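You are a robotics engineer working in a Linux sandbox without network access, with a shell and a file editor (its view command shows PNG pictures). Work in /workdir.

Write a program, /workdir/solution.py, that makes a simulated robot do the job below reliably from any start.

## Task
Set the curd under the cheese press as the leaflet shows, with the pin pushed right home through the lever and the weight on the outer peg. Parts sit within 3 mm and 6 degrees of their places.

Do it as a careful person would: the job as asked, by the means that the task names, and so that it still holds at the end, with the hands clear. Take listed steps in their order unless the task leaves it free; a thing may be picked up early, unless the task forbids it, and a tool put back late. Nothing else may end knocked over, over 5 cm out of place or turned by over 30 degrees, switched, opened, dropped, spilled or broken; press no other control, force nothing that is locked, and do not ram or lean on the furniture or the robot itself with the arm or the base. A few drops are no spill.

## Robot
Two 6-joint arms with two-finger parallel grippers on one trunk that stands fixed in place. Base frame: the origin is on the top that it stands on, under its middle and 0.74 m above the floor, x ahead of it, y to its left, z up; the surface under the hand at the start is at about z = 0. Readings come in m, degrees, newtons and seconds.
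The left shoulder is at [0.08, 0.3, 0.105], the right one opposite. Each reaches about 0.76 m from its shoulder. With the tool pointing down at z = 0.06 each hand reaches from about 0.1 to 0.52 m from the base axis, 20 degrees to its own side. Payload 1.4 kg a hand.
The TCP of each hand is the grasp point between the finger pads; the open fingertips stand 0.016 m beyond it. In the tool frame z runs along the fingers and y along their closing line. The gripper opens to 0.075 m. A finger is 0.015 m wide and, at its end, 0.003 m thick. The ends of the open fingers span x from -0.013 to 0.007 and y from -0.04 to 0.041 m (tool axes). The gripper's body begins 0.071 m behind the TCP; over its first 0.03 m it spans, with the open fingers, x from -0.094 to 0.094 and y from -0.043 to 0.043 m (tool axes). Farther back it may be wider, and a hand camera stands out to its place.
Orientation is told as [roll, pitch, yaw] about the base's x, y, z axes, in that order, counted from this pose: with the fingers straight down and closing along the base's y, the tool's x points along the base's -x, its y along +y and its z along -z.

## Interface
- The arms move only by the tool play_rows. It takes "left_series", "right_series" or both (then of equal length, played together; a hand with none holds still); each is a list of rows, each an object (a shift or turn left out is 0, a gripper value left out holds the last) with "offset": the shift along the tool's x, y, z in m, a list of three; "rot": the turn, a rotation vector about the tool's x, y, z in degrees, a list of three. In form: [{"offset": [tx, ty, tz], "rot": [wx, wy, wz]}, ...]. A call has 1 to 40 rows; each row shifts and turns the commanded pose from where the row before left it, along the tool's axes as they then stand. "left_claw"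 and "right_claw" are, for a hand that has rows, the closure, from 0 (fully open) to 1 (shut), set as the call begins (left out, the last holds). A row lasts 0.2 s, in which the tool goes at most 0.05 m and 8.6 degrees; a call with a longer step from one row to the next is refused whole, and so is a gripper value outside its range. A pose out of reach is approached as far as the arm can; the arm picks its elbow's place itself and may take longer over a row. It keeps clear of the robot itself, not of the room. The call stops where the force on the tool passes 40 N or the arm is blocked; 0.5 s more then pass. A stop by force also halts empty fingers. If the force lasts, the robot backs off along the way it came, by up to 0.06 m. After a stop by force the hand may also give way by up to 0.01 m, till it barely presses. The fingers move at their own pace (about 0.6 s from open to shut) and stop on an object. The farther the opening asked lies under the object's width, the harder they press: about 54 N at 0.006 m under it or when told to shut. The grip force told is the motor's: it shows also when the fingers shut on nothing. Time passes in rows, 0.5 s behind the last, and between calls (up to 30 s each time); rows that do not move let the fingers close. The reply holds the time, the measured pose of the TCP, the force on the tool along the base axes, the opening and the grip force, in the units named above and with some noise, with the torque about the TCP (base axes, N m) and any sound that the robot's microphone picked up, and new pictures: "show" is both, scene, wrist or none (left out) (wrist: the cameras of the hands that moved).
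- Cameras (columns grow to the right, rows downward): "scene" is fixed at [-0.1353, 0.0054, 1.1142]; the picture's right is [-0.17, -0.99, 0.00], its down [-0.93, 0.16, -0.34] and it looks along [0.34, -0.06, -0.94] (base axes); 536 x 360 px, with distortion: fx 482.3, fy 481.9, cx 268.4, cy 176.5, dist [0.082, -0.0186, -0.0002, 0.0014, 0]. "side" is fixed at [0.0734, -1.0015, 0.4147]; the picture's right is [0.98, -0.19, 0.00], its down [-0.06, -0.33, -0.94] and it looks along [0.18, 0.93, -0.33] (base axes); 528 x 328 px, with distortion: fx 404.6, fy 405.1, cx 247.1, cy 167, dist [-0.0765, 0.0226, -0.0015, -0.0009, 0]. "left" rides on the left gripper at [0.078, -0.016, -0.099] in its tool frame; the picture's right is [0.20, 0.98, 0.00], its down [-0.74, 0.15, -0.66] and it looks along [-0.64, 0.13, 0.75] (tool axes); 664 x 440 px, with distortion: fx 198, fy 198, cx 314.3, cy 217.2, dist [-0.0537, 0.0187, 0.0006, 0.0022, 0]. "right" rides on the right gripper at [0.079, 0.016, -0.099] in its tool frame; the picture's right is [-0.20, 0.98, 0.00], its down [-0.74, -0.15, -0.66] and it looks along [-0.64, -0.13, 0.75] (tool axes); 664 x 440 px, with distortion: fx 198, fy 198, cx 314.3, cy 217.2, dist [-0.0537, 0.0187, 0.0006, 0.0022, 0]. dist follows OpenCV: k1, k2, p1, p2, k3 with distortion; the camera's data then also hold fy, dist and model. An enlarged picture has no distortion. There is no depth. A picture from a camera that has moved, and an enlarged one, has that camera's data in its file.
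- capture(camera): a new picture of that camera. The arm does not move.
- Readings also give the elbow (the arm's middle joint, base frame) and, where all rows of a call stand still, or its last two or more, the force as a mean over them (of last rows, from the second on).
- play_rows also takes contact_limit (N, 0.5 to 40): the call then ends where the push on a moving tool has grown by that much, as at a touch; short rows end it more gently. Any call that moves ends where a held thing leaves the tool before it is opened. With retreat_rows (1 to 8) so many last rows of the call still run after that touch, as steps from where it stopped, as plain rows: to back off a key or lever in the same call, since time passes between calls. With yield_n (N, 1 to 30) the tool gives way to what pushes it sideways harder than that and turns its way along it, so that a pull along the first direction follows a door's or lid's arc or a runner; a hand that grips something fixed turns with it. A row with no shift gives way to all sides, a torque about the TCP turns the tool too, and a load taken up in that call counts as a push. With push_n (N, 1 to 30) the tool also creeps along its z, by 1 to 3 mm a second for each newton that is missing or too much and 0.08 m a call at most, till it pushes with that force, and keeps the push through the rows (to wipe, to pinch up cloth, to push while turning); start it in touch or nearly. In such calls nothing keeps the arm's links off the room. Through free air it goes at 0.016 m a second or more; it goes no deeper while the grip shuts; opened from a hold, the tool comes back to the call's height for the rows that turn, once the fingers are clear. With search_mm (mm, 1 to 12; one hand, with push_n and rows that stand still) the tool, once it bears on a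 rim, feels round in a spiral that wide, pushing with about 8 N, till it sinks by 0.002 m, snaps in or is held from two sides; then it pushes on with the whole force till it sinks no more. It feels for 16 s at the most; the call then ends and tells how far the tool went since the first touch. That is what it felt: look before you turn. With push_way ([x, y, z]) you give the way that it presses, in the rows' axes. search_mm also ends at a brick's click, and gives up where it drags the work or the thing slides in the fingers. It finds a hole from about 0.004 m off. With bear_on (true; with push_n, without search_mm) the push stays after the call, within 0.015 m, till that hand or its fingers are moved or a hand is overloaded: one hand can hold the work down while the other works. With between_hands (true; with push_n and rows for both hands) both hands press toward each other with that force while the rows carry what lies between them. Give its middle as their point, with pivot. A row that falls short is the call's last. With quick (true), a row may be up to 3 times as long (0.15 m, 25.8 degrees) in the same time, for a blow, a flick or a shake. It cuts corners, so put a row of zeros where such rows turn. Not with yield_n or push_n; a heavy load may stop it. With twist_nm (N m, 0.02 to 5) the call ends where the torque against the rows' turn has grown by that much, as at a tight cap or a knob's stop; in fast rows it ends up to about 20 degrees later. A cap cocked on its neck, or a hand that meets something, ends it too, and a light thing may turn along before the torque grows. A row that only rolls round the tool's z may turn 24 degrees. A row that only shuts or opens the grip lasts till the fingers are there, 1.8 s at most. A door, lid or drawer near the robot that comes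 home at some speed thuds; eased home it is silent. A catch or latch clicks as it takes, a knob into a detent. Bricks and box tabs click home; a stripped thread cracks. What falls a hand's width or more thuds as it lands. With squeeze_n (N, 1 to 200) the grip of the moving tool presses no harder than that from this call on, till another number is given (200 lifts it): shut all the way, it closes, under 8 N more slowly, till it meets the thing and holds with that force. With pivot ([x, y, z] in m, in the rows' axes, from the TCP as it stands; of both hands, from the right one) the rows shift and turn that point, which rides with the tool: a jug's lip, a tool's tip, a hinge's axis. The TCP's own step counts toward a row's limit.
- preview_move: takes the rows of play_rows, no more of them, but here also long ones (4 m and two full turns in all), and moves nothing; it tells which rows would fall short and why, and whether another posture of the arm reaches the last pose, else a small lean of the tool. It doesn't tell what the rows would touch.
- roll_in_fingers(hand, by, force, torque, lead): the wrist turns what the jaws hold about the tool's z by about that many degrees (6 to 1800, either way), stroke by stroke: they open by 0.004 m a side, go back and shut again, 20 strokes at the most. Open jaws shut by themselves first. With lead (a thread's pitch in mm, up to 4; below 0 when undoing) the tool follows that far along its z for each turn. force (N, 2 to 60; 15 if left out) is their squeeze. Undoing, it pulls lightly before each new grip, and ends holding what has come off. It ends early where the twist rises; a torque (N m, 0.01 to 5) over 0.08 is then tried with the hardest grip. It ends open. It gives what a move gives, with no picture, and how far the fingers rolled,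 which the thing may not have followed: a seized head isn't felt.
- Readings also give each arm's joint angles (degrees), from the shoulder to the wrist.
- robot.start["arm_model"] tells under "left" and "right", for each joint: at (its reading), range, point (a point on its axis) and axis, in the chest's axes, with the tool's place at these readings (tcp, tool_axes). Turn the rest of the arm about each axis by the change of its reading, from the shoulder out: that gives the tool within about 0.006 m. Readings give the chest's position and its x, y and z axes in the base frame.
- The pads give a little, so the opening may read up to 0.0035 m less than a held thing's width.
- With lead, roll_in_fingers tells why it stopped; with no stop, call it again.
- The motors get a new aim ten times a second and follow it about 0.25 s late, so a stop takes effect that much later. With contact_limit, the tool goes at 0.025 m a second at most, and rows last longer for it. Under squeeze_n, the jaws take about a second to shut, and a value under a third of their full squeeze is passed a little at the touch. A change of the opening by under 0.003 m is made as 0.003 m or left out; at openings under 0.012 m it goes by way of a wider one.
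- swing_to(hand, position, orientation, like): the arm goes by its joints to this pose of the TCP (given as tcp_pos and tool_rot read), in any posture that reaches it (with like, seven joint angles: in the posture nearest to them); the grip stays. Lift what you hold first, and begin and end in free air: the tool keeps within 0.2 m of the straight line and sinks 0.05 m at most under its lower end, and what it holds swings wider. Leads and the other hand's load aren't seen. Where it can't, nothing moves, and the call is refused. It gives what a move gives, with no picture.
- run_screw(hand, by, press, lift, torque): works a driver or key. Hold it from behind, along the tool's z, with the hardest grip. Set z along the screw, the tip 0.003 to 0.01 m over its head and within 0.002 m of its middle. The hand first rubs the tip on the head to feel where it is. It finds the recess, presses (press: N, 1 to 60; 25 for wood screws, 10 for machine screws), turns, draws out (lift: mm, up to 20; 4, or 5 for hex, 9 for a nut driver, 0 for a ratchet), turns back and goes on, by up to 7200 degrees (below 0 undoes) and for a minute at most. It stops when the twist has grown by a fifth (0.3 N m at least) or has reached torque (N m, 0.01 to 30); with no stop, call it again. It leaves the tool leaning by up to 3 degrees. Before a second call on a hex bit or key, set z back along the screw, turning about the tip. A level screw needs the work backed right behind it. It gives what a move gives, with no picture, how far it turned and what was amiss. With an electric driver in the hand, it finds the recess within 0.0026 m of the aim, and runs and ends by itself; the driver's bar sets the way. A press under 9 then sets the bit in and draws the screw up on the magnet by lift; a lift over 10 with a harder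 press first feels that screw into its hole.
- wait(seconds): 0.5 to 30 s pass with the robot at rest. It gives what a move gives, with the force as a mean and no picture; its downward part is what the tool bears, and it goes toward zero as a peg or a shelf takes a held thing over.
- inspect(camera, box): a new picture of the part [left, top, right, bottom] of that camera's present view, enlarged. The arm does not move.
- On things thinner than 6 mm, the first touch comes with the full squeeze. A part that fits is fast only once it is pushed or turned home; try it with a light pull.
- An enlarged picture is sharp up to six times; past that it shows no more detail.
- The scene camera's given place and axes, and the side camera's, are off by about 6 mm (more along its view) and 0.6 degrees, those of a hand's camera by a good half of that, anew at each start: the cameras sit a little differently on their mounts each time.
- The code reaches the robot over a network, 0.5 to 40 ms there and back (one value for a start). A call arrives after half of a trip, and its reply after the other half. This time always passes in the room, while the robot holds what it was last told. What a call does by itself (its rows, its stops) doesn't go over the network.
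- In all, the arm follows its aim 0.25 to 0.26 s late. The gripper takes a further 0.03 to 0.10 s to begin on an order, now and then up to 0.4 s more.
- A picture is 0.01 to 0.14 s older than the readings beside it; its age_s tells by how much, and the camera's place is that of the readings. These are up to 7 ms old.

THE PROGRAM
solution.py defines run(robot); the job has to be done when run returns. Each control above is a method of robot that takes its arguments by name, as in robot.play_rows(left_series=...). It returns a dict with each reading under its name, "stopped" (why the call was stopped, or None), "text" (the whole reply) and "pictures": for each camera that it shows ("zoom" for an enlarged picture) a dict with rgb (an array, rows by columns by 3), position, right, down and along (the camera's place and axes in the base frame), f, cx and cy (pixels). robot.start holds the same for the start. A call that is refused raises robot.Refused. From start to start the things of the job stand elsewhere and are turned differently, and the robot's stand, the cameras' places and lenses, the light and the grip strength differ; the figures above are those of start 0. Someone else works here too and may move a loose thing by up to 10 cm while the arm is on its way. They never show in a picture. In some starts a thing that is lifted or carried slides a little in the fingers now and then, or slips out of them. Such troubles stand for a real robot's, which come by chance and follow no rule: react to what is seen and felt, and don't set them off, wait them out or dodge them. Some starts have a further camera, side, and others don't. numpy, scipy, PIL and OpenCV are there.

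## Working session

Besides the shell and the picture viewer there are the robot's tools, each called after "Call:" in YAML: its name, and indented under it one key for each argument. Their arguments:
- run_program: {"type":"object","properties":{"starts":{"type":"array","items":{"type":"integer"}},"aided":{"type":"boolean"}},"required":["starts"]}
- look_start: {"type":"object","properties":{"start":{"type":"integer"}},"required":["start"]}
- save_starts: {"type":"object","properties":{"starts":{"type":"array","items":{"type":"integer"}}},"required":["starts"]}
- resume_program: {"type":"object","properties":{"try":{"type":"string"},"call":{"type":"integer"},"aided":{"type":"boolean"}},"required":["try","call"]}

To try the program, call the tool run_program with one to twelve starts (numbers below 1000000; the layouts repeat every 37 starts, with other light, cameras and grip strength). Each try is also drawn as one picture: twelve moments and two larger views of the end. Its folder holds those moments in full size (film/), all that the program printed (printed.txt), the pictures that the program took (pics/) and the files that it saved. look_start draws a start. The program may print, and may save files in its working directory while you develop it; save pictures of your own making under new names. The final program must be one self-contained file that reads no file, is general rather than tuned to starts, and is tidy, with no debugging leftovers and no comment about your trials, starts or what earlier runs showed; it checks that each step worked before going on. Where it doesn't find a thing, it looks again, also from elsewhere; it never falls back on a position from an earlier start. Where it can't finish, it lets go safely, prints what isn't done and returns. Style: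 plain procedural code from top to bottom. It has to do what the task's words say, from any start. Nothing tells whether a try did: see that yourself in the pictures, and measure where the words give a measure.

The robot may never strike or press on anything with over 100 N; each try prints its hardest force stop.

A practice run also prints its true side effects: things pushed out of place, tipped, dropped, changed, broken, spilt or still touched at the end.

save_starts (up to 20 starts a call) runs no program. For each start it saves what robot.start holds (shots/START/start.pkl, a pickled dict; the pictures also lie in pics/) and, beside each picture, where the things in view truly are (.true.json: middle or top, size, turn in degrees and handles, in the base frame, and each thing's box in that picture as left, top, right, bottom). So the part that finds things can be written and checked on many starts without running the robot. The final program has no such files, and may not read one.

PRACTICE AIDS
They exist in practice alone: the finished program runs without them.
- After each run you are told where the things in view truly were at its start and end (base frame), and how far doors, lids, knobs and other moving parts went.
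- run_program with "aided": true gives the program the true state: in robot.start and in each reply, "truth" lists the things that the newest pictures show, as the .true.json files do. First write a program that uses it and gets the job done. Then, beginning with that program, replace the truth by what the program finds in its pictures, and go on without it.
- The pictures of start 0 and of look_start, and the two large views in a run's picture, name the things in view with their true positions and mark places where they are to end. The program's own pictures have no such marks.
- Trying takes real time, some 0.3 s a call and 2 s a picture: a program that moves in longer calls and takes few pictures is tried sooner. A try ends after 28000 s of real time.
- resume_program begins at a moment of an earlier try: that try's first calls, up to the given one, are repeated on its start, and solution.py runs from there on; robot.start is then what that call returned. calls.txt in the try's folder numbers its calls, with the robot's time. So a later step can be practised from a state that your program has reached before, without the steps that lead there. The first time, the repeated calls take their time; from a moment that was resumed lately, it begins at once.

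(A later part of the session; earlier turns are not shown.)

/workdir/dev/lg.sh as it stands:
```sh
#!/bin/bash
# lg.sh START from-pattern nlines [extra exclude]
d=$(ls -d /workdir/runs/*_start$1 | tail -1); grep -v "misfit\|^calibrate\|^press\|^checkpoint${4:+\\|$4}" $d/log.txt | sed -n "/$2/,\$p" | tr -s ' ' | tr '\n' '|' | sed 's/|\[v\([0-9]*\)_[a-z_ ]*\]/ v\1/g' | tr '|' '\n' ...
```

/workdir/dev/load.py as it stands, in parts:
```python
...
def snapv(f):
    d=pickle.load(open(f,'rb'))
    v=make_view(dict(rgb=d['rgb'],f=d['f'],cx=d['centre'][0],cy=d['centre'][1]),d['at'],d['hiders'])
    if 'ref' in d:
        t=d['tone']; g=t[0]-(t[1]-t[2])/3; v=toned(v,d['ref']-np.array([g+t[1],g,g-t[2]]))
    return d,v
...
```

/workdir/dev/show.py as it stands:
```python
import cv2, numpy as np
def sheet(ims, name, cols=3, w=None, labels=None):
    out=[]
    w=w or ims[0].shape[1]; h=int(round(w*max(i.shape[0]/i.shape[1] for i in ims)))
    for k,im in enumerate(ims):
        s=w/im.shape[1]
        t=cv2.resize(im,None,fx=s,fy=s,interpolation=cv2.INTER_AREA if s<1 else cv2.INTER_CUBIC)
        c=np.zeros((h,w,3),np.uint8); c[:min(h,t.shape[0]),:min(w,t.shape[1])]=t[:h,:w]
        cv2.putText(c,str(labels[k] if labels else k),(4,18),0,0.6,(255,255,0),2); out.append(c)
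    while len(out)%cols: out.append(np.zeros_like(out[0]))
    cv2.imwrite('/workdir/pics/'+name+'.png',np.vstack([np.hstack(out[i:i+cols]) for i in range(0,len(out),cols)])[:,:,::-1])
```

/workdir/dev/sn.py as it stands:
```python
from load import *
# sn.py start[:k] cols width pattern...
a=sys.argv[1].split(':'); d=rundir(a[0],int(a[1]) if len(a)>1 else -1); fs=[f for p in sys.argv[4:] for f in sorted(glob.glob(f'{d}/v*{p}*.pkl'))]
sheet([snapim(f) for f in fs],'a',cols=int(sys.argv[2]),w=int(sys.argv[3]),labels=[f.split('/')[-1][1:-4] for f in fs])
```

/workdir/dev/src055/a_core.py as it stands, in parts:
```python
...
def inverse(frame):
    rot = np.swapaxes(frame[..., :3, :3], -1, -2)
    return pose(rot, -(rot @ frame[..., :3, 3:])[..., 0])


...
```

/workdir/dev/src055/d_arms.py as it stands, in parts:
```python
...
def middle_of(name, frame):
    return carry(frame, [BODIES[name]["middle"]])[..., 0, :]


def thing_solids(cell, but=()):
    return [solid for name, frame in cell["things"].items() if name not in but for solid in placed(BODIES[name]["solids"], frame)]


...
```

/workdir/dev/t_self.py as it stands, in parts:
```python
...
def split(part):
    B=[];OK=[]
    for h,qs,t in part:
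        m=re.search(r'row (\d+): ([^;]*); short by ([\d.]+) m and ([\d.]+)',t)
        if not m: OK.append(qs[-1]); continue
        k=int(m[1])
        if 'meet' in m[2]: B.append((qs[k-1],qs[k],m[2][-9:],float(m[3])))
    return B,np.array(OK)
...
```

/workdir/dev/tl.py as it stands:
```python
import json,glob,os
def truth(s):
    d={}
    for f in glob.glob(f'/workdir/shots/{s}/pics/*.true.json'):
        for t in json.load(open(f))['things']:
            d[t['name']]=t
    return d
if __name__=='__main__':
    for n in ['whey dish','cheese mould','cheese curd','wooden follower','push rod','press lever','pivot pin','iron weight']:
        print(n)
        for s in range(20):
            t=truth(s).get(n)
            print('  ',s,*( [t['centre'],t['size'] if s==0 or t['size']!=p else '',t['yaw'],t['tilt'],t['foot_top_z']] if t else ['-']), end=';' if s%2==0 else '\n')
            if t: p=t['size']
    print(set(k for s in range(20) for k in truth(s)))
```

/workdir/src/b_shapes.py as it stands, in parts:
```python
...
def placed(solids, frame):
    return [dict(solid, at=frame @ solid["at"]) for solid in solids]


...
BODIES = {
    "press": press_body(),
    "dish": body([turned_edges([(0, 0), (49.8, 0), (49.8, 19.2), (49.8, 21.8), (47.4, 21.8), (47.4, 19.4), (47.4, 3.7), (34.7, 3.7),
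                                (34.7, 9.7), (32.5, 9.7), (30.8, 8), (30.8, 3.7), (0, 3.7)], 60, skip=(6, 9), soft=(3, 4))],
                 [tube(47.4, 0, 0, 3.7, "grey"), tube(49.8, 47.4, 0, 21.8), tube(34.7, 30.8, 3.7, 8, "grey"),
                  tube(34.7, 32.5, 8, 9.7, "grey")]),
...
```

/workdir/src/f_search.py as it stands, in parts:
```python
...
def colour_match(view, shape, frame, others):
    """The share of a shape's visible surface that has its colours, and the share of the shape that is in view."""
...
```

Call:
run_program:
  starts: [197,57,58,59,60,61,63,64,67,94,95,96]
  aided: true

```text
start 197: the program ran to its end; ended at 604 s after 478 calls; force stops 0; side effects: none; picture: runs/060_start197/film.png
truly, at the start (base frame, m): whey dish middle [0.171, -0.1, 0.011], turned 153.0 degrees; cheese mould middle [0.322, 0.101, 0.035], turned 67.0 degrees; cheese curd middle [0.146, 0.177, 0.024], turned 56.0 degrees; wooden follower middle [0.151, -0.34, 0.018], turned -93.0 degrees; push rod middle [0.146, -0.223, 0.022], turned -96.0 degrees; press lever middle [0.456, -0.414, 0.035], turned -91.0 degrees; pivot pin middle [0.355, -0.401, 0.01], turned 43.0 degrees; iron weight middle [0.221, -0.516, 0.023], turned 12.0 degrees; pin rest middle [0.364, -0.325, 0.014], turned -112.0 degrees; lever rest middle [0.456, -0.416, 0.007], turned -91.0 degrees; curd slate middle [0.275, 0.245, 0.004], turned -90.0 degrees; rod rest middle [0.255, -0.415, 0.01], turned -90.0 degrees; leaflet middle [0.626, -0.104, 0.133], turned -82.0 degrees; ripening cheese middle [0.65, -0.465, 0.034], turned -90.0 degrees; ripening cheese middle [0.65, -0.54, 0.034], turned -90.0 degrees; ripening slats middle [0.65, -0.54, 0.007], turned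 -90.0 degrees
truly, at the end (base frame, m): whey dish middle [0.3, -0.085, 0.031], turned 137.0 degrees; cheese mould middle [0.3, -0.085, 0.059], turned 175.0 degrees; cheese curd middle [0.3, -0.085, 0.048], turned 39.0 degrees; wooden follower middle [0.3, -0.084, 0.09], turned 149.0 degrees; push rod middle [0.299, -0.085, 0.116], turned -6.0 degrees; press lever middle [0.3, -0.103, 0.158], turned -90.0 degrees; pivot pin middle [0.292, 0.005, 0.15], turned 90.0 degrees; iron weight middle [0.3, -0.207, 0.182], turned 71.0 degrees
Trouble: the mould cannot be put in as it is held
The curd is under the press.

start 57: the program ran to its end; ended at 632 s after 478 calls; force stops 0; side effects: none; picture: runs/060_start57/film.png
truly, at the start (base frame, m): whey dish middle [0.442, 0.058, 0.011], turned -33.0 degrees; cheese mould middle [0.149, -0.104, 0.035], turned 91.0 degrees; cheese curd middle [0.314, 0.154, 0.028], turned 180.0 degrees; wooden follower middle [0.152, -0.277, 0.018], turned -102.0 degrees; push rod middle [0.134, -0.516, 0.022], turned 79.0 degrees; press lever middle [0.508, -0.507, 0.035], turned -71.0 degrees; pivot pin middle [0.415, -0.323, 0.01], turned -135.0 degrees; iron weight middle [0.364, -0.527, 0.023], turned -11.0 degrees; pin rest middle [0.35, -0.425, 0.014], turned -90.0 degrees; curd slate middle [0.262, 0.118, 0.004], turned -72.0 degrees; lever rest middle [0.509, -0.509, 0.007], turned -71.0 degrees; rod rest middle [0.255, -0.515, 0.01], turned -90.0 degrees; leaflet middle [0.656, -0.124, 0.133], turned -90.0 degrees; ripening cheese middle [0.65, -0.565, 0.034], turned -90.0 degrees; ripening cheese middle [0.65, -0.64, 0.034], turned -90.0 degrees; ripening slats middle [0.65, -0.64,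 0.007], turned -90.0 degrees
truly, at the end (base frame, m): whey dish middle [0.3, -0.184, 0.031], turned -19.0 degrees; cheese mould middle [0.299, -0.184, 0.059], turned 136.0 degrees; cheese curd middle [0.3, -0.184, 0.048], turned -177.0 degrees; wooden follower middle [0.298, -0.183, 0.09], turned -134.0 degrees; push rod middle [0.299, -0.183, 0.116], turned -153.0 degrees; press lever middle [0.3, -0.203, 0.158], turned -90.0 degrees; pivot pin middle [0.292, -0.095, 0.15], turned -90.0 degrees; iron weight middle [0.299, -0.306, 0.182], turned 16.0 degrees
The curd is under the press.

start 58: the program ran to its end; ended at 507 s after 431 calls; force stops 0; side effects: none; picture: runs/060_start58/film.png
truly, at the start (base frame, m): whey dish middle [0.38, 0.245, 0.011], turned -31.0 degrees; cheese mould middle [0.348, 0.383, 0.035], turned 141.0 degrees; cheese curd middle [0.136, 0.168, 0.024], turned -53.0 degrees; wooden follower middle [0.088, 0.054, 0.018], turned -18.0 degrees; push rod middle [0.537, -0.211, 0.022], turned -179.0 degrees; press lever middle [0.395, -0.247, 0.035], turned -90.0 degrees; pivot pin middle [0.318, -0.166, 0.01], turned -130.0 degrees; iron weight middle [0.199, -0.196, 0.023], turned -160.0 degrees; lever rest middle [0.395, -0.25, 0.007], turned -90.0 degrees; pin rest middle [0.29, -0.212, 0.014], turned -84.0 degrees; ripening cheese middle [0.6, -0.315, 0.034], turned -90.0 degrees; rod rest middle [0.205, -0.265, 0.01], turned -90.0 degrees; curd slate middle [0.225, 0.395, 0.004], turned -90.0 degrees; ripening cheese middle [0.6, -0.39, 0.034], turned -90.0 degrees; ripening slats middle [0.6, -0.39, 0.007], turned -90.0 degrees; leaflet middle [0.595, 0.124, 0.133], turned -92.0 degrees
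truly, at the end (base frame, m): whey dish middle [0.25, 0.065, 0.031], turned -66.0 degrees; cheese mould middle [0.251, 0.065, 0.059], turned 70.0 degrees; cheese curd middle [0.251, 0.065, 0.048], turned -84.0 degrees; wooden follower middle [0.251, 0.064, 0.09], turned -103.0 degrees; push rod middle [0.251, 0.064, 0.116], turned -134.0 degrees; press lever middle [0.25, 0.047, 0.158], turned -90.0 degrees; pivot pin middle [0.242, 0.155, 0.15], turned -89.0 degrees; iron weight middle [0.25, -0.057, 0.182], turned -98.0 degrees
The curd is under the press.

start 59: the program ran to its end; ended at 537 s after 462 calls; force stops 0; side effects: none; picture: runs/060_start59/film.png
truly, at the start (base frame, m): whey dish middle [0.417, 0.623, 0.011], turned 7.0 degrees; cheese mould middle [0.442, 0.25, 0.035], turned -27.0 degrees; cheese curd middle [0.078, 0.482, 0.024], turned 98.0 degrees; wooden follower middle [0.167, 0.14, 0.018], turned -97.0 degrees; push rod middle [0.179, 0.059, 0.022], turned 30.0 degrees; press lever middle [0.554, 0.001, 0.021], turned -72.0 degrees; pivot pin middle [0.292, 0.141, 0.01], turned 63.0 degrees; iron weight middle [0.331, -0.063, 0.023], turned -115.0 degrees; pin rest middle [0.35, 0.075, 0.014], turned -90.0 degrees; leaflet middle [0.611, 0.451, 0.133], turned -87.0 degrees; ripening cheese middle [0.655, -0.235, 0.034], turned -93.0 degrees; ripening cheese middle [0.659, -0.16, 0.034], turned -93.0 degrees; ripening slats middle [0.659, -0.16, 0.007], turned -93.0 degrees; lever rest middle [0.445, 0.0, 0.007], turned -90.0 degrees; rod rest middle [0.255, -0.015, 0.01], turned -90.0 degrees; ripening cheese middle [0.663, -0.085, 0.034], turned -93.0 degrees
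truly, at the end (base frame, m): whey dish middle [0.3, 0.315, 0.031], turned 34.0 degrees; cheese mould middle [0.3, 0.315, 0.059], turned 48.0 degrees; cheese curd middle [0.302, 0.316, 0.048], turned -6.0 degrees; wooden follower middle [0.299, 0.315, 0.09], turned -52.0 degrees; push rod middle [0.3, 0.315, 0.116], turned 104.0 degrees; press lever middle [0.3, 0.297, 0.158], turned -90.0 degrees; pivot pin middle [0.292, 0.405, 0.15], turned -90.0 degrees; iron weight middle [0.301, 0.194, 0.183], turned -86.0 degrees
The curd is under the press.

start 60: the program ran to its end; ended at 474 s after 405 calls; force stops 0; side effects: none; picture: runs/060_start60/film.png
truly, at the start (base frame, m): whey dish middle [0.258, 0.105, 0.011], turned -36.0 degrees; cheese mould middle [0.471, 0.092, 0.035], turned 128.0 degrees; cheese curd middle [0.238, 0.237, 0.031], turned -27.0 degrees; wooden follower middle [0.445, -0.163, 0.018], turned 150.0 degrees; push rod middle [0.164, -0.059, 0.022], turned 46.0 degrees; press lever middle [0.45, -0.408, 0.035], turned -101.0 degrees; pivot pin middle [0.234, -0.339, 0.01], turned -75.0 degrees; iron weight middle [0.337, -0.411, 0.023], turned 89.0 degrees; pin rest middle [0.3, -0.325, 0.014], turned -82.0 degrees; lever rest middle [0.45, -0.41, 0.007], turned -101.0 degrees; curd slate middle [0.251, 0.267, 0.004], turned -54.0 degrees; rod rest middle [0.255, -0.415, 0.01], turned -90.0 degrees; leaflet middle [0.639, -0.11, 0.133], turned -91.0 degrees; ripening cheese middle [0.65, -0.465, 0.034], turned -90.0 degrees; ripening cheese middle [0.65, -0.54, 0.034], turned -90.0 degrees; ripening slats middle [0.65, -0.54, 0.007], turned -90.0 degrees
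truly, at the end (base frame, m): whey dish middle [0.3, -0.085, 0.031], turned 40.0 degrees; cheese mould middle [0.299, -0.084, 0.059], turned 131.0 degrees; cheese curd middle [0.299, -0.083, 0.048], turned -57.0 degrees; wooden follower middle [0.298, -0.084, 0.09], turned -151.0 degrees; push rod middle [0.299, -0.085, 0.116], turned 33.0 degrees; press lever middle [0.3, -0.103, 0.158], turned -90.0 degrees; pivot pin middle [0.292, 0.005, 0.15], turned -90.0 degrees; iron weight middle [0.3, -0.207, 0.182], turned 134.0 degrees
The curd is under the press.

start 61: the program ran to its end; ended at 619 s after 502 calls; force stops 0; side effects: none; picture: runs/060_start61/film.png
truly, at the start (base frame, m): whey dish middle [0.427, 0.191, 0.011], turned -61.0 degrees; cheese mould middle [0.136, -0.13, 0.035], turned -164.0 degrees; cheese curd middle [0.162, 0.241, 0.029], turned -152.0 degrees; wooden follower middle [0.468, -0.171, 0.018], turned 175.0 degrees; push rod middle [0.187, -0.472, 0.022], turned 110.0 degrees; press lever middle [0.504, -0.417, 0.021], turned -109.0 degrees; pivot pin middle [0.373, -0.246, 0.01], turned 109.0 degrees; iron weight middle [0.335, -0.4, 0.023], turned 18.0 degrees; pin rest middle [0.35, -0.325, 0.014], turned -90.0 degrees; lever rest middle [0.454, -0.42, 0.007], turned -100.0 degrees; rod rest middle [0.255, -0.415, 0.01], turned -90.0 degrees; curd slate middle [0.217, 0.234, 0.004], turned -69.0 degrees; ripening cheese middle [0.65, -0.465, 0.034], turned -90.0 degrees; leaflet middle [0.643, -0.035, 0.133], turned -93.0 degrees; ripening cheese middle [0.65, -0.54, 0.034], turned -90.0 degrees; ripening slats middle [0.65, -0.54, 0.007], turned -90.0 degrees
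truly, at the end (base frame, m): whey dish middle [0.299, -0.085, 0.031], turned -106.0 degrees; cheese mould middle [0.299, -0.085, 0.059], turned 165.0 degrees; cheese curd middle [0.3, -0.086, 0.048], turned 115.0 degrees; wooden follower middle [0.299, -0.084, 0.09], turned -124.0 degrees; push rod middle [0.299, -0.085, 0.116], turned 170.0 degrees; press lever middle [0.299, -0.103, 0.158], turned -90.0 degrees; pivot pin middle [0.293, 0.005, 0.15], turned -90.0 degrees; iron weight middle [0.299, -0.207, 0.182], turned 48.0 degrees
Trouble: stopped in row 7 (right hand): the held thing left the tool; the commanded pose is now the measured one
The curd is under the press.

start 63: the program ran to its end; ended at 567 s after 450 calls; force stops 0; side effects: none; picture: runs/060_start63/film.png
truly, at the start (base frame, m): whey dish middle [0.421, 0.019, 0.011], turned 4.0 degrees; cheese mould middle [0.203, 0.015, 0.035], turned -81.0 degrees; cheese curd middle [0.229, 0.165, 0.028], turned -8.0 degrees; wooden follower middle [0.138, -0.446, 0.018], turned -101.0 degrees; push rod middle [0.264, -0.349, 0.022], turned -150.0 degrees; press lever middle [0.446, -0.283, 0.021], turned 96.0 degrees; pivot pin middle [0.371, -0.343, 0.01], turned 114.0 degrees; iron weight middle [0.341, -0.515, 0.023], turned -164.0 degrees; pin rest middle [0.35, -0.425, 0.014], turned -90.0 degrees; curd slate middle [0.29, 0.167, 0.004], turned -106.0 degrees; lever rest middle [0.445, -0.5, 0.007], turned -90.0 degrees; rod rest middle [0.255, -0.515, 0.01], turned -90.0 degrees; leaflet middle [0.627, -0.055, 0.133], turned -84.0 degrees; ripening cheese middle [0.65, -0.565, 0.034], turned -90.0 degrees; ripening cheese middle [0.65, -0.64, 0.034],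 turned -90.0 degrees; ripening slats middle [0.65, -0.64, 0.007], turned -90.0 degrees
truly, at the end (base frame, m): whey dish middle [0.3, -0.185, 0.031], turned 33.0 degrees; cheese mould middle [0.301, -0.185, 0.059], turned -66.0 degrees; cheese curd middle [0.3, -0.185, 0.048], turned 1.0 degrees; wooden follower middle [0.3, -0.185, 0.09], turned -41.0 degrees; push rod middle [0.3, -0.185, 0.116], turned -135.0 degrees; press lever middle [0.3, -0.203, 0.158], turned -90.0 degrees; pivot pin middle [0.293, -0.095, 0.15], turned -89.0 degrees; iron weight middle [0.3, -0.306, 0.183], turned -134.0 degrees
The curd is under the press.

start 64: the program ran to its end; ended at 587 s after 482 calls; force stops 0; side effects: none; picture: runs/060_start64/film.png
truly, at the start (base frame, m): whey dish middle [0.408, 0.259, 0.011], turned -16.0 degrees; cheese mould middle [0.154, 0.216, 0.035], turned -162.0 degrees; cheese curd middle [0.275, 0.197, 0.024], turned 92.0 degrees; wooden follower middle [0.424, 0.059, 0.018], turned 110.0 degrees; push rod middle [0.204, -0.217, 0.022], turned -37.0 degrees; press lever middle [0.498, -0.314, 0.035], turned -60.0 degrees; pivot pin middle [0.381, -0.304, 0.01], turned -65.0 degrees; iron weight middle [0.243, -0.432, 0.023], turned -117.0 degrees; pin rest middle [0.35, -0.225, 0.014], turned -90.0 degrees; lever rest middle [0.499, -0.316, 0.007], turned -60.0 degrees; curd slate middle [0.275, 0.345, 0.004], turned -90.0 degrees; rod rest middle [0.255, -0.315, 0.01], turned -90.0 degrees; ripening cheese middle [0.65, -0.365, 0.034], turned -90.0 degrees; ripening cheese middle [0.65, -0.44, 0.034], turned -90.0 degrees; leaflet middle [0.646, 0.097, 0.133], turned -87.0 degrees; ripening slats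 middle [0.65, -0.44, 0.007], turned -90.0 degrees
truly, at the end (base frame, m): whey dish middle [0.299, 0.016, 0.031], turned -64.0 degrees; cheese mould middle [0.3, 0.016, 0.059], turned 155.0 degrees; cheese curd middle [0.3, 0.017, 0.048], turned 137.0 degrees; wooden follower middle [0.3, 0.015, 0.09], turned 94.0 degrees; push rod middle [0.3, 0.015, 0.116], turned -66.0 degrees; press lever middle [0.301, -0.003, 0.158], turned -90.0 degrees; pivot pin middle [0.292, 0.105, 0.15], turned -89.0 degrees; iron weight middle [0.301, -0.107, 0.182], turned -28.0 degrees
Trouble: the mould is no longer in its place
The curd is under the press.

start 67: the program ran to its end; ended at 543 s after 440 calls; force stops 0; side effects: none; picture: runs/060_start67/film.png
truly, at the start (base frame, m): whey dish middle [0.41, 0.258, 0.011], turned -169.0 degrees; cheese mould middle [0.427, 0.033, 0.035], turned -5.0 degrees; cheese curd middle [0.15, 0.141, 0.024], turned -166.0 degrees; wooden follower middle [0.134, -0.008, 0.018], turned 133.0 degrees; push rod middle [0.193, -0.098, 0.022], turned -44.0 degrees; press lever middle [0.438, -0.347, 0.035], turned -90.0 degrees; pivot pin middle [0.248, -0.199, 0.01], turned -122.0 degrees; iron weight middle [0.344, -0.341, 0.023], turned -13.0 degrees; lever rest middle [0.438, -0.349, 0.007], turned -90.0 degrees; curd slate middle [0.275, 0.345, 0.004], turned -90.0 degrees; pin rest middle [0.292, -0.221, 0.014], turned -78.0 degrees; rod rest middle [0.255, -0.315, 0.01], turned -90.0 degrees; ripening cheese middle [0.65, -0.365, 0.034], turned -90.0 degrees; ripening cheese middle [0.65, -0.44, 0.034], turned -90.0 degrees; ripening slats middle [0.65, -0.44, 0.007], turned -90.0 degrees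; ripening cheese middle [0.65, -0.515, 0.034], turned -90.0 degrees
truly, at the end (base frame, m): whey dish middle [0.3, 0.015, 0.031], turned 146.0 degrees; cheese mould middle [0.3, 0.016, 0.059], turned -20.0 degrees; cheese curd middle [0.3, 0.014, 0.048], turned 147.0 degrees; wooden follower middle [0.3, 0.016, 0.09], turned 132.0 degrees; push rod middle [0.3, 0.016, 0.116], turned -74.0 degrees; press lever middle [0.301, -0.003, 0.158], turned -90.0 degrees; pivot pin middle [0.292, 0.105, 0.15], turned -90.0 degrees; iron weight middle [0.301, -0.107, 0.182], turned 32.0 degrees
Trouble: stopped in row 6 (right hand): the held thing left the tool; the commanded pose is now the measured one
The curd is under the press.

start 94: the program ran to its end; ended at 796 s after 607 calls; force stops 0; side effects: none; picture: runs/060_start94/film.png
truly, at the start (base frame, m): whey dish middle [0.442, 0.058, 0.011], turned -33.0 degrees; cheese mould middle [0.149, -0.104, 0.035], turned 91.0 degrees; cheese curd middle [0.314, 0.154, 0.028], turned 180.0 degrees; wooden follower middle [0.152, -0.277, 0.018], turned -102.0 degrees; push rod middle [0.134, -0.516, 0.022], turned 79.0 degrees; press lever middle [0.508, -0.507, 0.035], turned -71.0 degrees; pivot pin middle [0.415, -0.323, 0.01], turned -135.0 degrees; iron weight middle [0.364, -0.527, 0.023], turned -11.0 degrees; pin rest middle [0.35, -0.425, 0.014], turned -90.0 degrees; curd slate middle [0.262, 0.118, 0.004], turned -72.0 degrees; lever rest middle [0.509, -0.509, 0.007], turned -71.0 degrees; rod rest middle [0.255, -0.515, 0.01], turned -90.0 degrees; leaflet middle [0.656, -0.124, 0.133], turned -90.0 degrees; ripening cheese middle [0.65, -0.565, 0.034], turned -90.0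 degrees; ripening cheese middle [0.65, -0.64, 0.034], turned -90.0 degrees; ripening slats middle [0.65, -0.64, 0.007], turned -90.0 degrees
truly, at the end (base frame, m): whey dish middle [0.299, -0.184, 0.031], turned -19.0 degrees; cheese mould middle [0.299, -0.184, 0.059], turned 133.0 degrees; cheese curd middle [0.3, -0.185, 0.048], turned -178.0 degrees; wooden follower middle [0.3, -0.184, 0.09], turned -132.0 degrees; push rod middle [0.3, -0.185, 0.116], turned 169.0 degrees; press lever middle [0.3, -0.203, 0.158], turned -90.0 degrees; pivot pin middle [0.292, -0.095, 0.15], turned -90.0 degrees; iron weight middle [0.301, -0.306, 0.182], turned 62.0 degrees
Trouble: the rod is not where it was
Trouble: the lever is never where it is expected
Trouble: stopped in row 7 (right hand): the held thing left the tool; the commanded pose is now the measured one
The curd is under the press.

start 95: the program ran to its end; ended at 496 s after 419 calls; force stops 0; side effects: none; picture: runs/060_start95/film.png
truly, at the start (base frame, m): whey dish middle [0.38, 0.245, 0.011], turned -31.0 degrees; cheese mould middle [0.348, 0.383, 0.035], turned 141.0 degrees; cheese curd middle [0.136, 0.168, 0.024], turned -53.0 degrees; wooden follower middle [0.088, 0.054, 0.018], turned -18.0 degrees; push rod middle [0.537, -0.211, 0.022], turned -179.0 degrees; press lever middle [0.395, -0.247, 0.035], turned -90.0 degrees; pivot pin middle [0.318, -0.166, 0.01], turned -130.0 degrees; iron weight middle [0.199, -0.196, 0.023], turned -160.0 degrees; lever rest middle [0.395, -0.25, 0.007], turned -90.0 degrees; pin rest middle [0.29, -0.212, 0.014], turned -84.0 degrees; ripening cheese middle [0.6, -0.315, 0.034], turned -90.0 degrees; rod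 rest middle [0.205, -0.265, 0.01], turned -90.0 degrees; curd slate middle [0.225, 0.395, 0.004], turned -90.0 degrees; ripening cheese middle [0.6, -0.39, 0.034], turned -90.0 degrees; ripening slats middle [0.6, -0.39, 0.007], turned -90.0 degrees; leaflet middle [0.595, 0.124, 0.133], turned -92.0 degrees
truly, at the end (base frame, m): whey dish middle [0.249, 0.066, 0.031], turned -63.0 degrees; cheese mould middle [0.25, 0.065, 0.059], turned 67.0 degrees; cheese curd middle [0.251, 0.065, 0.048], turned -84.0 degrees; wooden follower middle [0.249, 0.064, 0.09], turned -108.0 degrees; push rod middle [0.249, 0.065, 0.116], turned -134.0 degrees; press lever middle [0.25, 0.047, 0.158], turned -90.0 degrees; pivot pin middle [0.242, 0.155, 0.15], turned -89.0 degrees; iron weight middle [0.25, -0.057, 0.182], turned -100.0 degrees
The curd is under the press.

start 96: the program ran to its end; ended at 629 s after 506 calls; force stops 0; side effects: none; picture: runs/060_start96/film.png
truly, at the start (base frame, m): whey dish middle [0.417, 0.623, 0.011], turned 7.0 degrees; cheese mould middle [0.442, 0.25, 0.035], turned -27.0 degrees; cheese curd middle [0.078, 0.482, 0.024], turned 98.0 degrees; wooden follower middle [0.167, 0.14, 0.018], turned -97.0 degrees; push rod middle [0.179, 0.059, 0.022], turned 30.0 degrees; press lever middle [0.554, 0.001, 0.021], turned -72.0 degrees; pivot pin middle [0.292, 0.141, 0.01], turned 63.0 degrees; iron weight middle [0.331, -0.063, 0.023], turned -115.0 degrees; pin rest middle [0.35, 0.075, 0.014], turned -90.0 degrees; leaflet middle [0.611, 0.451, 0.133], turned -87.0 degrees; ripening cheese middle [0.655, -0.235, 0.034], turned -93.0 degrees; ripening cheese middle [0.659, -0.16, 0.034], turned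 -93.0 degrees; ripening slats middle [0.659, -0.16, 0.007], turned -93.0 degrees; lever rest middle [0.445, 0.0, 0.007], turned -90.0 degrees; rod rest middle [0.255, -0.015, 0.01], turned -90.0 degrees; ripening cheese middle [0.663, -0.085, 0.034], turned -93.0 degrees
truly, at the end (base frame, m): whey dish middle [0.3, 0.316, 0.031], turned 1.0 degrees; cheese mould middle [0.3, 0.315, 0.059], turned 48.0 degrees; cheese curd middle [0.301, 0.315, 0.048], turned 98.0 degrees; wooden follower middle [0.3, 0.315, 0.09], turned -51.0 degrees; push rod middle [0.3, 0.315, 0.116], turned 105.0 degrees; press lever middle [0.3, 0.297, 0.158], turned -90.0 degrees; pivot pin middle [0.292, 0.405, 0.15], turned -90.0 degrees; iron weight middle [0.3, 0.194, 0.182], turned -90.0 degrees
Trouble: stopped in row 6 (left hand): the held thing left the tool; the commanded pose is now the measured one
Trouble: the left arm does not get where it should
The curd is under the press.
```

```bash
cd /workdir/dev; ls ../runs/060_start57 | grep -v pkl; F='^settle\|leaning\|^survey\|ripening'; echo == 57; ./lg.sh 57 "===== follower" 200 ripening | sed -n '1,/===== lever/p' | grep -v "$F" | cut -c1-125 | sed -n '8,80p'; grep "TRUE wooden\|=====" ../runs/060_start57/log.txt | tail -12 | tr '\n' ';'
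```

```text
calls.txt
film
film.png
log.txt
pics
printed.txt
solution.py
== 57
feel [-1.5 0.4 0.1 0.3 0.1 -0.2] [-0.2 -0.5 2.2]
TRUE wooden follower [154, -276, 18] 0
closed follower 0.0224 [-1.8 -0. 0.5 0.2 0.1 -0.1]
TRUE wooden follower [154, -276, 56] 0 v051
grip follower 0.94 0.94 [-0.4 0.1 0.6 0.2 0.1 0.2] 0.0224
plan right 2.52 0 [ -1. -5. 123. 63. -27. 90.] vetoes 0
TRUE wooden follower [296, -186, 147] 0 v052
grip follower 0.89 0.89 [-0.2 -0. 0.2 -0.1 0.1 0.3] 0.0224
TRUE wooden follower [300, -184, 125] 1 v053
host mould 0.8 [ 0.2 -0.3 -0.1 0.1 0. 0. ] v054 v055
grip follower 0.93 0.93 [ 0.1 0. -0.1 -0. -0.1 -0. ] 0.0224
TRUE wooden follower [300, -184, 116] 0
TRUE wooden follower [299, -184, 115] 0
TRUE wooden follower [300, -184, 116] 0
TRUE wooden follower [300, -183, 118] 0
TRUE wooden follower [299, -183, 92] 0
feel [ 0.7 -0.3 -1.5 -0.2 -0. -0.1] [-0.7 0.9 1.8] v056
grip follower 0.94 0.94 [-0.2 -0. 0.2 -0.1 -0.2 -0.1] 0.0224
inside follower [1.3 0.7 0.1]
centre [ 0.7 -1. -0. ] [-0.7 0.9 1.8]
TRUE wooden follower [299, -184, 90] 0
centre [ 0.4 0. -0. ] [-2.5 1. 1. ]
centred [0.4 0. ] [-2.5 1. 1. ] v057
placed follower True 0.93 [ 0.2 -0.8 0. -0.5 0.1 -0. ] v058
seated follower [0. 0.9 0.5]
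===== rod
choose rod [-inf 5.98] 7.48 right None
plan right 5.98 16 [-71. -18. 137. 42. -1. -10.] vetoes 0
TRUE push rod [188, -443, 10] 83
look rod 0.0 [ -2. -10. 0. 0. 0. 0.] [ 133.2 -526.9 22.5] v059
search near rod 0.57 v060
closer rod 0.71 [ 188. -444. 10.] v061
plan right 4.78 12 [-77. 7. 129. 59. -14. 49.] vetoes 0
look rod 0.58 [ 0.9 1.3 1.6 0.7 -0.6 -0.9] [ 188.8 -442.8 11.7] v062
search near rod 0.42 v063
closer rod 0.44 [ 247. -506. 45.] v064
plan right 5.32 12 [-77. 7. 129. 59. -14. 49.] vetoes 0
look rod 0.58 [ 0.9 0.1 -0.8 -0.1 0.1 0.3] [ 189.8 -442.7 11. ] v065
search near rod 0.46 v066
closer rod 0.4 [ 255. -512. 35.] v067
plan right 5.35 12 [-77. 7. 129. 59. -14. 49.] vetoes 0
feel [ 1.2 -0. -0.9 0.1 -0.2 -0.1] [-1.3 -0.8 1.4]
TRUE push rod [189, -443, 10] 83
closed rod 0.0228 [ 0.4 -0.2 -0.5 0. -0. -0.1]
TRUE push rod [189, -444, 47] 83 v068
grip rod 0.87 0.87 [ 0. 0. 0. -0.2 0.8 0.3] 0.0228
plan right 2.64 0 [ 47. -39. 143. 26. 41. 30.] vetoes 0
TRUE push rod [299, -185, 165] 1 v069
grip rod 0.86 0.86 [-0.2 -0.1 0.3 -0.1 0.1 0.1] 0.0228
TRUE push rod [300, -184, 143] 1 v070
host follower 0.89 [ 0.1 0.3 -0.1 -0. -0.1 -0. ] v071 v072
grip rod 0.85 0.85 [-0.2 0. -0.2 0.2 -2.4 -0.3] 0.0228
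TRUE push rod [300, -183, 137] 0
TRUE push rod [298, -184, 134] 1
TRUE push rod [298, -183, 134] 1
TRUE whey dish [299, -184, 31] 0
TRUE wooden follower [297, -184, 90] 0
TRUE push rod [297, -184, 116] 2
feel [ 0.8 -0.3 -0.2 0.5 -0.3 -0.4] [-0.7 0. 2.4] v073
grip rod 0.99 0.99 [ 0.1 0. -0.1 0. -0.1 -0. ] 0.0228
inside rod [0.1 1.1 0.6]
centre [ 1.5 -0.3 -0. ] [-0.7 0. 2.4]
TRUE whey dish [300, -184, 31] 0
TRUE push rod [298, -183, 116] 1
centre [ 0.7 0.5 -0. ] [0.1 1.9 2.3]
TRUE wooden follower [298, -183, 90] 0
TRUE push rod [299, -183, 116] 1
centre [-0.2 -0.3 -0. ] [-1.3 -0.3 0.8]
centred [-0.2 -0.3] [-1.3 -0.3 0.8]
TRUE push rod [298, -183, 116] 0 v074
placed rod True 0.94 [-1.7 0.1 -0.1 0.6 0.2 -0. ] v075
seated rod [-0.1 1.7 0.6]
===== lever
TRUE wooden follower [299, -183, 92] 0;TRUE wooden follower [299, -184, 90] 0;===== rod;TRUE wooden follower [297, -184, 90] 0;TRUE wooden follower [298, -183, 90] 0;===== lever;===== lever;===== lever;===== pin;===== weight;TRUE wooden follower [299, -183, 90] 0;TRUE wooden follower [298, -183, 90] 0;
```

```bash
cd /workdir/dev; F='^settle\|leaning\|^survey\|ripening'; for s in 197 64 96; do echo == $s; ./lg.sh $s "===== dish" 2000 ripening | grep -v "$F" | grep -B14 -A8 "TROUBLE the" | cut -c1-135; done; echo == 94;  ./lg.sh 94 "===== lever" 2000 ripening | grep -v "$F" | grep -B36 -A8 "TROUBLE the lever" | cut -c1-135
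```

```text
== 197
plan right 4.78 22 [ 72. 44. 73. 62. 38. -91.] vetoes 0
look mould 0.98 [ 1.7 -1.5 0.6 0.1 0.3 -0. ] [324.2 98.8 35.2] v029
ends mould 0.0 0.0
plan right 4.64 22 [ 72. 44. 74. 62. 38. -92.] vetoes 0
look mould 0.97 [-0.1 1. 0.5 0.3 0.2 -0. ] [324.2 99.6 35.7] v030
ends mould 0.0 0.0
plan right 4.67 22 [ 72. 44. 73. 62. 38. -92.] vetoes 0
feel [ 0.9 0.3 -0.4 0.5 -0. 0.2] [-1.2 -3.8 1. ]
TRUE cheese mould [323, 100, 35] 0
closed mould 0.0592 [-0.5 1.4 -0.7 0.3 0.5 0.1]
TRUE cheese mould [316, 118, 37] 3
TRUE cheese mould [316, 122, 39] 7 v031
TRUE cheese mould [317, 121, 36] 1 v032
grip mould 0.23 0.39 [-26.8 0.7 8.3 -0.1 -90.8 -0.1] 0.0598
TROUBLE the mould cannot be put in as it is held 
TRUE cheese mould [314, 119, 35] 0
TEXT 121 play_rows ['stopped in row 1 (right hand): the held thing left the tool; the commanded pose is now the measured one'] v033
placed dish True 0.86 [-0.2 -0.8 -0.4 -0.1 0.4 -0. ] v034
seated dish [-0.4 0.8 0.4]
===== mould
choose mould [5.05 5.28] 6.78 right None
plan right 5.28 15 [63. 41. 65. 61. 24. 62.] vetoes 0
look mould 0.85 [ 0.5 0.9 1.3 0.1 0.2 -0. ] [314.2 120.1 35.8] v036
== 64
look curd 0.98 [-0.1 -0.5 -0.3 -0.1 0.2 -0. ] [274. 196.6 25.6] v040
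plan left 5.06 22 [ 12. 0. 138. 51. 40. -77.] vetoes 0
feel [-0.6 -1.3 -2.3 -0.1 0.2 -0.1] [0.6 1.7 2.1]
feel [-0.1 0.2 0.7 0. -0.5 0.1] [-3.4 -0.1 -0.6]
TRUE cheese curd [276, 197, 24] 0
closed curd 0.0447 [-0.6 0.8 -0. 0.4 -0.4 0.1]
TRUE cheese curd [276, 198, 61] 1 v041
grip curd 0.9 0.9 [-2. 0. 2. 0. -1.1 0.4] 0.0447
plan left 2.66 0 [-74. 15. 105. 57. -40. 88.] vetoes 0
TRUE cheese curd [415, 65, 212] 60
TRUE cheese curd [296, 15, 152] 1 v042 v043
grip curd 0.48 0.44 [-0.2 0. 0.2 0.1 0.9 0.4] 0.0447
TRUE cheese curd [299, 15, 134] 1 v044
host mould 0.1 [ 0.2 -0.1 -0. 0. 0. 0. ] v045
TROUBLE the mould is no longer in its place 
plan left 2.26 12 [-106. -18. 152. 45. -40. 86.] vetoes 0
TRUE cheese curd [168, 112, 59] 0 v046
grip curd 0.82 0.82 [-0.1 0. 0.1 -0.1 0.5 -0.3] 0.0447
TRUE cheese curd [166, 111, 38] 0
TRUE cheese curd [166, 111, 24] 0
feel [-0.7 -0.5 0.7 0. 0. 0.1] [-0.1 1.3 2.6]
TRUE cheese curd [164, 110, 24] 0
TEXT 180 play_rows ["left hand out of reach, approached as far as the arm can: row 3 (row 3: the arm would meet the robot's body; short
== 96
TRUE pivot pin [180, 406, 10] 92
feel [-0.2 0.9 -1.9 0.3 0.4 -0.2] [-0.4 0.2 1.7]
feel [-0.6 1.3 -1.9 0.2 0.2 0.2] [-0.3 0.7 0.4]
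TRUE pivot pin [179, 405, 10] 85
===== lever
choose pin [4.75 -inf] 7.25 left None
choose weight [5.75 4.59] 8.25 left None
choose lever [-inf -inf] 1.8 left [ 257. -78. 11. -0. -0. -160.]
look lever 0.67 [ 6.2 2.5 -16.4 -1. 0.1 -2. ] [552.6 2.6 19.8] v077
plan left 2.27 82 [-26. 57. 45. 53. 26. 41.] vetoes 0
look lever 0.72 [-1.2 -2.1 2.2 1.1 0.5 1.6] [554.2 1.1 19.8] v078
plan left 1.76 82 [-26. 59. 42. 55. 24. 39.] vetoes 0
look lever 0.65 [-0.9 -2.1 0.6 0. 0.2 0.1] [553.6 -0.9 20.3] v079
plan left -0.34 82 [-26. 59. 41. 56. 24. 39.] vetoes 0
TROUBLE the left arm does not get where it should 
===== lever
choose pin [4.75 -inf] 7.25 left None
choose weight [5.75 4.59] 8.25 left None
choose lever [-inf -inf] 1.5 right [177. -79. 11. 0. 0. -20.]
look lever 0.66 [-3.2 1. -2.5 -0.4 1. -0.3] [549.9 0. 18. ] v080
plan right 3.8 606 [28. 44. 67. 33. 7. 7.] vetoes 0
look lever 0.7 [ 1.2 2. -0.1 0.1 -1.3 -0.2] [550.6 1.9 18.4] v081
plan right 3.72 606 [28. 43. 69. 30. 8. 7.] vetoes 0
== 94
grip pin 0.92 0.92 [ 0.3 0.2 -0.9 0.2 -0.2 0.1] 0.0067
plan right 4.69 2 [51. 42. 70. 59. 6. 32.] vetoes 0
TRUE pivot pin [340, 45, 50] 0 v076
grip pin 0.92 0.92 [-0. -0. 0. -0.1 -0. -0.1] 0.0067
TRUE pivot pin [341, 47, 21] 1
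TRUE pivot pin [339, 44, 18] 1
TRUE pivot pin [342, 47, 24] 1
TRUE pivot pin [339, 45, 20] 1
TRUE pivot pin [341, 47, 23] 0
TRUE pivot pin [339, 44, 10] 1
feel [ 1.4 1.5 -0.7 0.1 -0.1 -0.1] [2.4 2.9 1.3]
TRUE pivot pin [340, 45, 10] 0
feel [ 0.8 0.4 -1. -0.1 0.1 -0.2] [3.6 4.8 2.2]
TRUE pivot pin [340, 46, 10] 4
===== lever
choose pin [4.78 5.15] 7.65 right None
choose weight [-inf 5.85] 8.35 right None
choose lever [ -inf -4.36] 3.97 right [ 124. -121. 11. -0. -0. -160.]
look lever 0.71 [ 1.2 0.9 -3. -1.8 -1.4 -1.2] [ 507.1 -509. 33.7] v077
plan right 3.95 50 [-22. 48. 56. 68. 12. 51.] vetoes 0
look lever 0.55 [-1.7 -1.8 3.9 1.5 0.5 1.5] [ 508.1 -510.3 34.6] v078
search near lever 0.54 v079
closer lever 0.57 [ 508. -510. 35.] v080
plan right 2.92 114 [-23. 49. 55. 62. 17. 47.] vetoes 0
look lever 0.71 [-1.6 -5.7 -8.3 -1.3 -2.1 0.3] [ 506.6 -515.5 29.9] v081
plan right 3.57 50 [-23. 47. 60. 64. 11. 49.] vetoes 0
look lever 0.64 [ 0.5 1. 0.8 -0.2 2.2 -0.3] [ 507. -514.8 29.7] v082
plan right 3.7 50 [-22. 50. 55. 69. 12. 49.] vetoes 0
look lever 0.63 [-0.5 1.4 -0.9 -1.3 3.6 -0. ] [ 507.1 -513.1 28.9] v083
plan right 2.4 114 [-22. 52. 50. 66. 22. 48.] vetoes 0
look lever 0.66 [ 0.1 -0.1 1. 1.6 -4.8 0.6] [ 507.3 -513.2 30. ] v084
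plan right 3.42 50 [-22. 48. 57. 67. 11. 49.] vetoes 0
look lever 0.64 [ 0.5 -0.2 1.1 -1.1 2.5 -0.5] [ 507.4 -513.5 31.4] v085
plan right 2.83 114 [-23. 50. 55. 62. 20. 47.] vetoes 0
look lever 0.68 [ 0.2 1.5 1.2 1.7 -2.8 0.3] [ 507.7 -512.1 31.3] v086
plan right 3.38 50 [-23. 48. 57. 67. 10. 49.] vetoes 0
TROUBLE the lever is never where it is expected 
===== lever
choose pin [4.78 5.15] 7.65 right None
choose weight [-inf 5.85] 8.35 right None
choose lever [ -inf -3.84] 3.85 right [417. -38. 11. 0. 0. -80.]
look lever 0.65 [ 1.4 1.3 3.4 -0. 1.1 -0.8] [ 507.8 -511.3 34. ] v087
plan right 3.37 114 [-23. 49. 56. 61. 18. 48.] vetoes 0
look lever 0.66 [ -1.7 -6.1 -11.8 -2.8 1.2 0.8] [ 507.9 -516.3 26.5] v088
plan right 2.72 114 [-23. 49. 57. 60. 21. 47.] vetoes 0
```

```bash
cd /workdir/dev; export OMP_NUM_THREADS=1 OPENBLAS_NUM_THREADS=1; cat > t_tol.py <<'E'
from load import *
import re
N={'dish':'whey dish','mould':'cheese mould','curd':'cheese curd','follower':'wooden follower','rod':'push rod'}
fin={n:[] for n in N}; err={n:[] for n in N}
for d in sorted(sum([glob.glob(f'/workdir/runs/{p}_start*') for p in sys.argv[1:]],[])):
    log=open(d+'/log.txt').read()
    def last(n,t=log):
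        m=re.findall(r'TRUE %s \[(.*?)\]'%n,t); return np.array(eval(m[-1]),float) if m else None
    lev=last('press lever'); ring=np.array([round(last('whey dish')[0]/50)*50, round((last('whey dish')[1]-15)/50)*50+15])
    row=[]
    for n in N:
        o=last(N[n])[:2]-ring; fin[n].append(np.linalg.norm(o))
    cps=sorted(glob.glob(d+'/cp*.pkl'))
    for n in N:
        for c in cps:
            C=pickle.load(open(c,'rb'))
            if n in C['fitted']:
                k=int(c.split('/cp')[-1][:3]); t=log[:log.index('checkpoint %d '%k)]
                b=(middle_of(n,C['things'][n])-C['things']['press'][:3,3])[:2]*1000; o=last(N[n],t)[:2]-ring
                err[n].append(b-o)
                if n in('rod',) and (np.linalg.norm(o)>1.5 or np.linalg.norm(b)>1.5): print(d[-12:],n,'believed',b.round(1),'true',o,'final fol',last(N['follower'])[:2]-ring)
                break
for n in N: print(n,'final max',np.sort(fin[n])[-8:].round(1),'rms',np.sqrt(np.mean(np.square(fin[n]))).round(2),'belief err mean',np.mean(err[n],0).round(2),'sd',np.std(err[n],0).round(2))
E
python t_tol.py 050 051 052 055 060; python sn.py 64 3 500 042_ 044_ 045_
```

```text
050_start151 rod believed [1.1 1. ] true [1. 1.] final fol [1. 1.]
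050_start175 rod believed [0.4 1.3] true [1. 2.] final fol [0. 2.]
051_start164 rod believed [-1.5  0.4] true [-1.  1.] final fol [-1.  1.]
051_start170 rod believed [-0.7  1.5] true [0. 2.] final fol [0. 1.]Traceback (most recent call last):
  File "/workdir/dev/t_tol.py", line 18, in <module>
    k=int(c.split('/cp')[-1][:3]); t=log[:log.index('checkpoint %d '%k)]
                                          ~~~~~~~~~^^^^^^^^^^^^^^^^^^^^
ValueError: substring not found
```

View /workdir/pics/a.png

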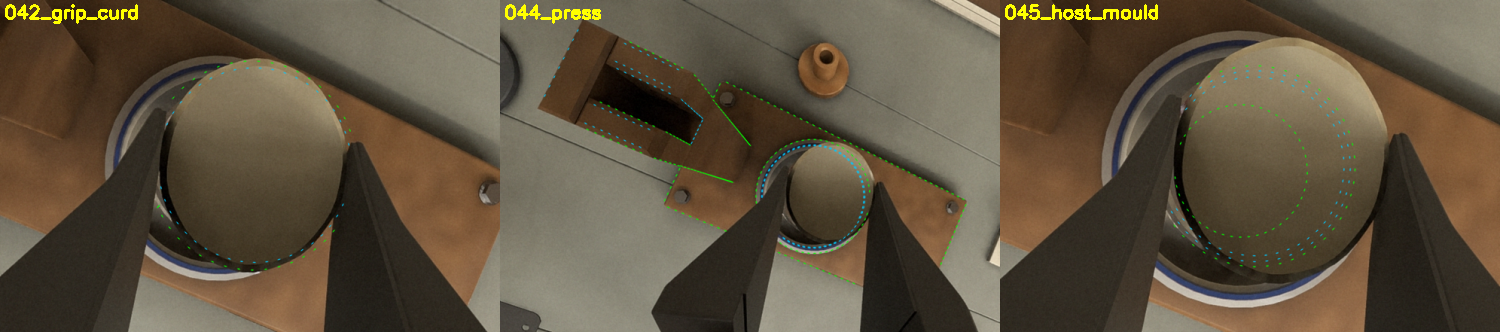

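```bash
cd /workdir/dev; export OMP_NUM_THREADS=1 OPENBLAS_NUM_THREADS=1; sed -i "s/k=int(c.split('\/cp')\[-1\]\[:3\])/k=int(c.split('\/cp')[-1].split('_')[0])/; s/cps=sorted(glob.glob(d+'\/cp\*.pkl'))/cps=sorted(glob.glob(d+'\/cp*.pkl'),key=lambda c:int(c.split('\/cp')[-1].split('_')[0]))/" t_tol.py; python t_tol.py 050 051 052 055 060; python - <<'E'
from load import *
D,v=snapv(glob.glob('/workdir/runs/060_start64/v045*')[0]); C=pickle.load(open(sorted(glob.glob('/workdir/runs/060_start64/cp*curd*'))[0],'rb'))
G,_=snapv(glob.glob('/workdir/runs/060_start64/v043*')[0]); cur=G['things']['curd']; cur=v['at']@inverse(G['at'])@cur
print(colour_match(v,BODIES['mould'],D['things']['mould'],thing_solids(C,['mould','curd'])+placed(BODIES['curd']['solids'],cur)))
E
cat ../runs/0[56]*_start*/log.txt | grep "^host" | awk '{print $2, $3}' | sort | awk '{a[$1]=a[$1]" "$2} END {for (k in a) print k, substr(a[k],1,70)}'
```

```text
050_start151 rod believed [1.1 1. ] true [1. 1.] final fol [1. 1.]
050_start175 rod believed [0.4 1.3] true [1. 2.] final fol [0. 2.]
051_start164 rod believed [-1.5  0.4] true [-1.  1.] final fol [-1.  1.]
051_start170 rod believed [-0.7  1.5] true [0. 2.] final fol [0. 1.]
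052_start189 rod believed [-1.4  1.3] true [-2.  1.] final fol [-1.  1.]
052_start196 rod believed [-1.3 -0.8] true [-1.  0.] final fol [-1.  0.]
/060_start57 rod believed [-1.5  2.2] true [-2.  2.] final fol [-2.  2.]
dish final max [1.4 1.4 1.4 1.4 1.4 1.4 1.4 2. ] rms 0.93 belief err mean [ 0.26 -0.  ] sd [0.42 0.44]
mould final max [1.4 1.4 1.4 1.4 1.4 1.4 1.4 2.2] rms 0.96 belief err mean [-0.   -0.01] sd [0.37 0.51]
curd final max [2.2 2.2 2.2 2.8 2.8 3.2 3.2 3.6] rms 1.63 belief err mean [ 0.16 -0.28] sd [0.55 0.59]
follower final max [1.4 1.4 1.4 2.  2.  2.2 2.8 3.6] rms 1.21 belief err mean [-0.41 -0.57] sd [0.42 0.63]
rod final max [1.4 1.4 1.4 1.4 2.2 2.2 2.2 2.8] rms 1.05 belief err mean [0.03 0.08] sd [0.5  0.59]
(np.float64(0.9090909090909091), np.float64(0.078125))
dish  0.42 0.52 0.52 0.69 0.69 0.71 0.74 0.74 0.75 0.77 0.78 0.78 0.78 0.78
mould  0.1 0.37 0.42 0.5 0.52 0.56 0.56 0.6 0.62 0.74 0.76 0.77 0.77 0.79 0.
follower  0.85 0.85 0.86 0.86 0.86 0.87 0.87 0.87 0.87 0.87 0.87 0.88 0.88 0.88
lever  0.22 0.26 0.26 0.34 0.35 0.37 0.39 0.4 0.4 0.4 0.41 0.41 0.43 0.43 0.
```

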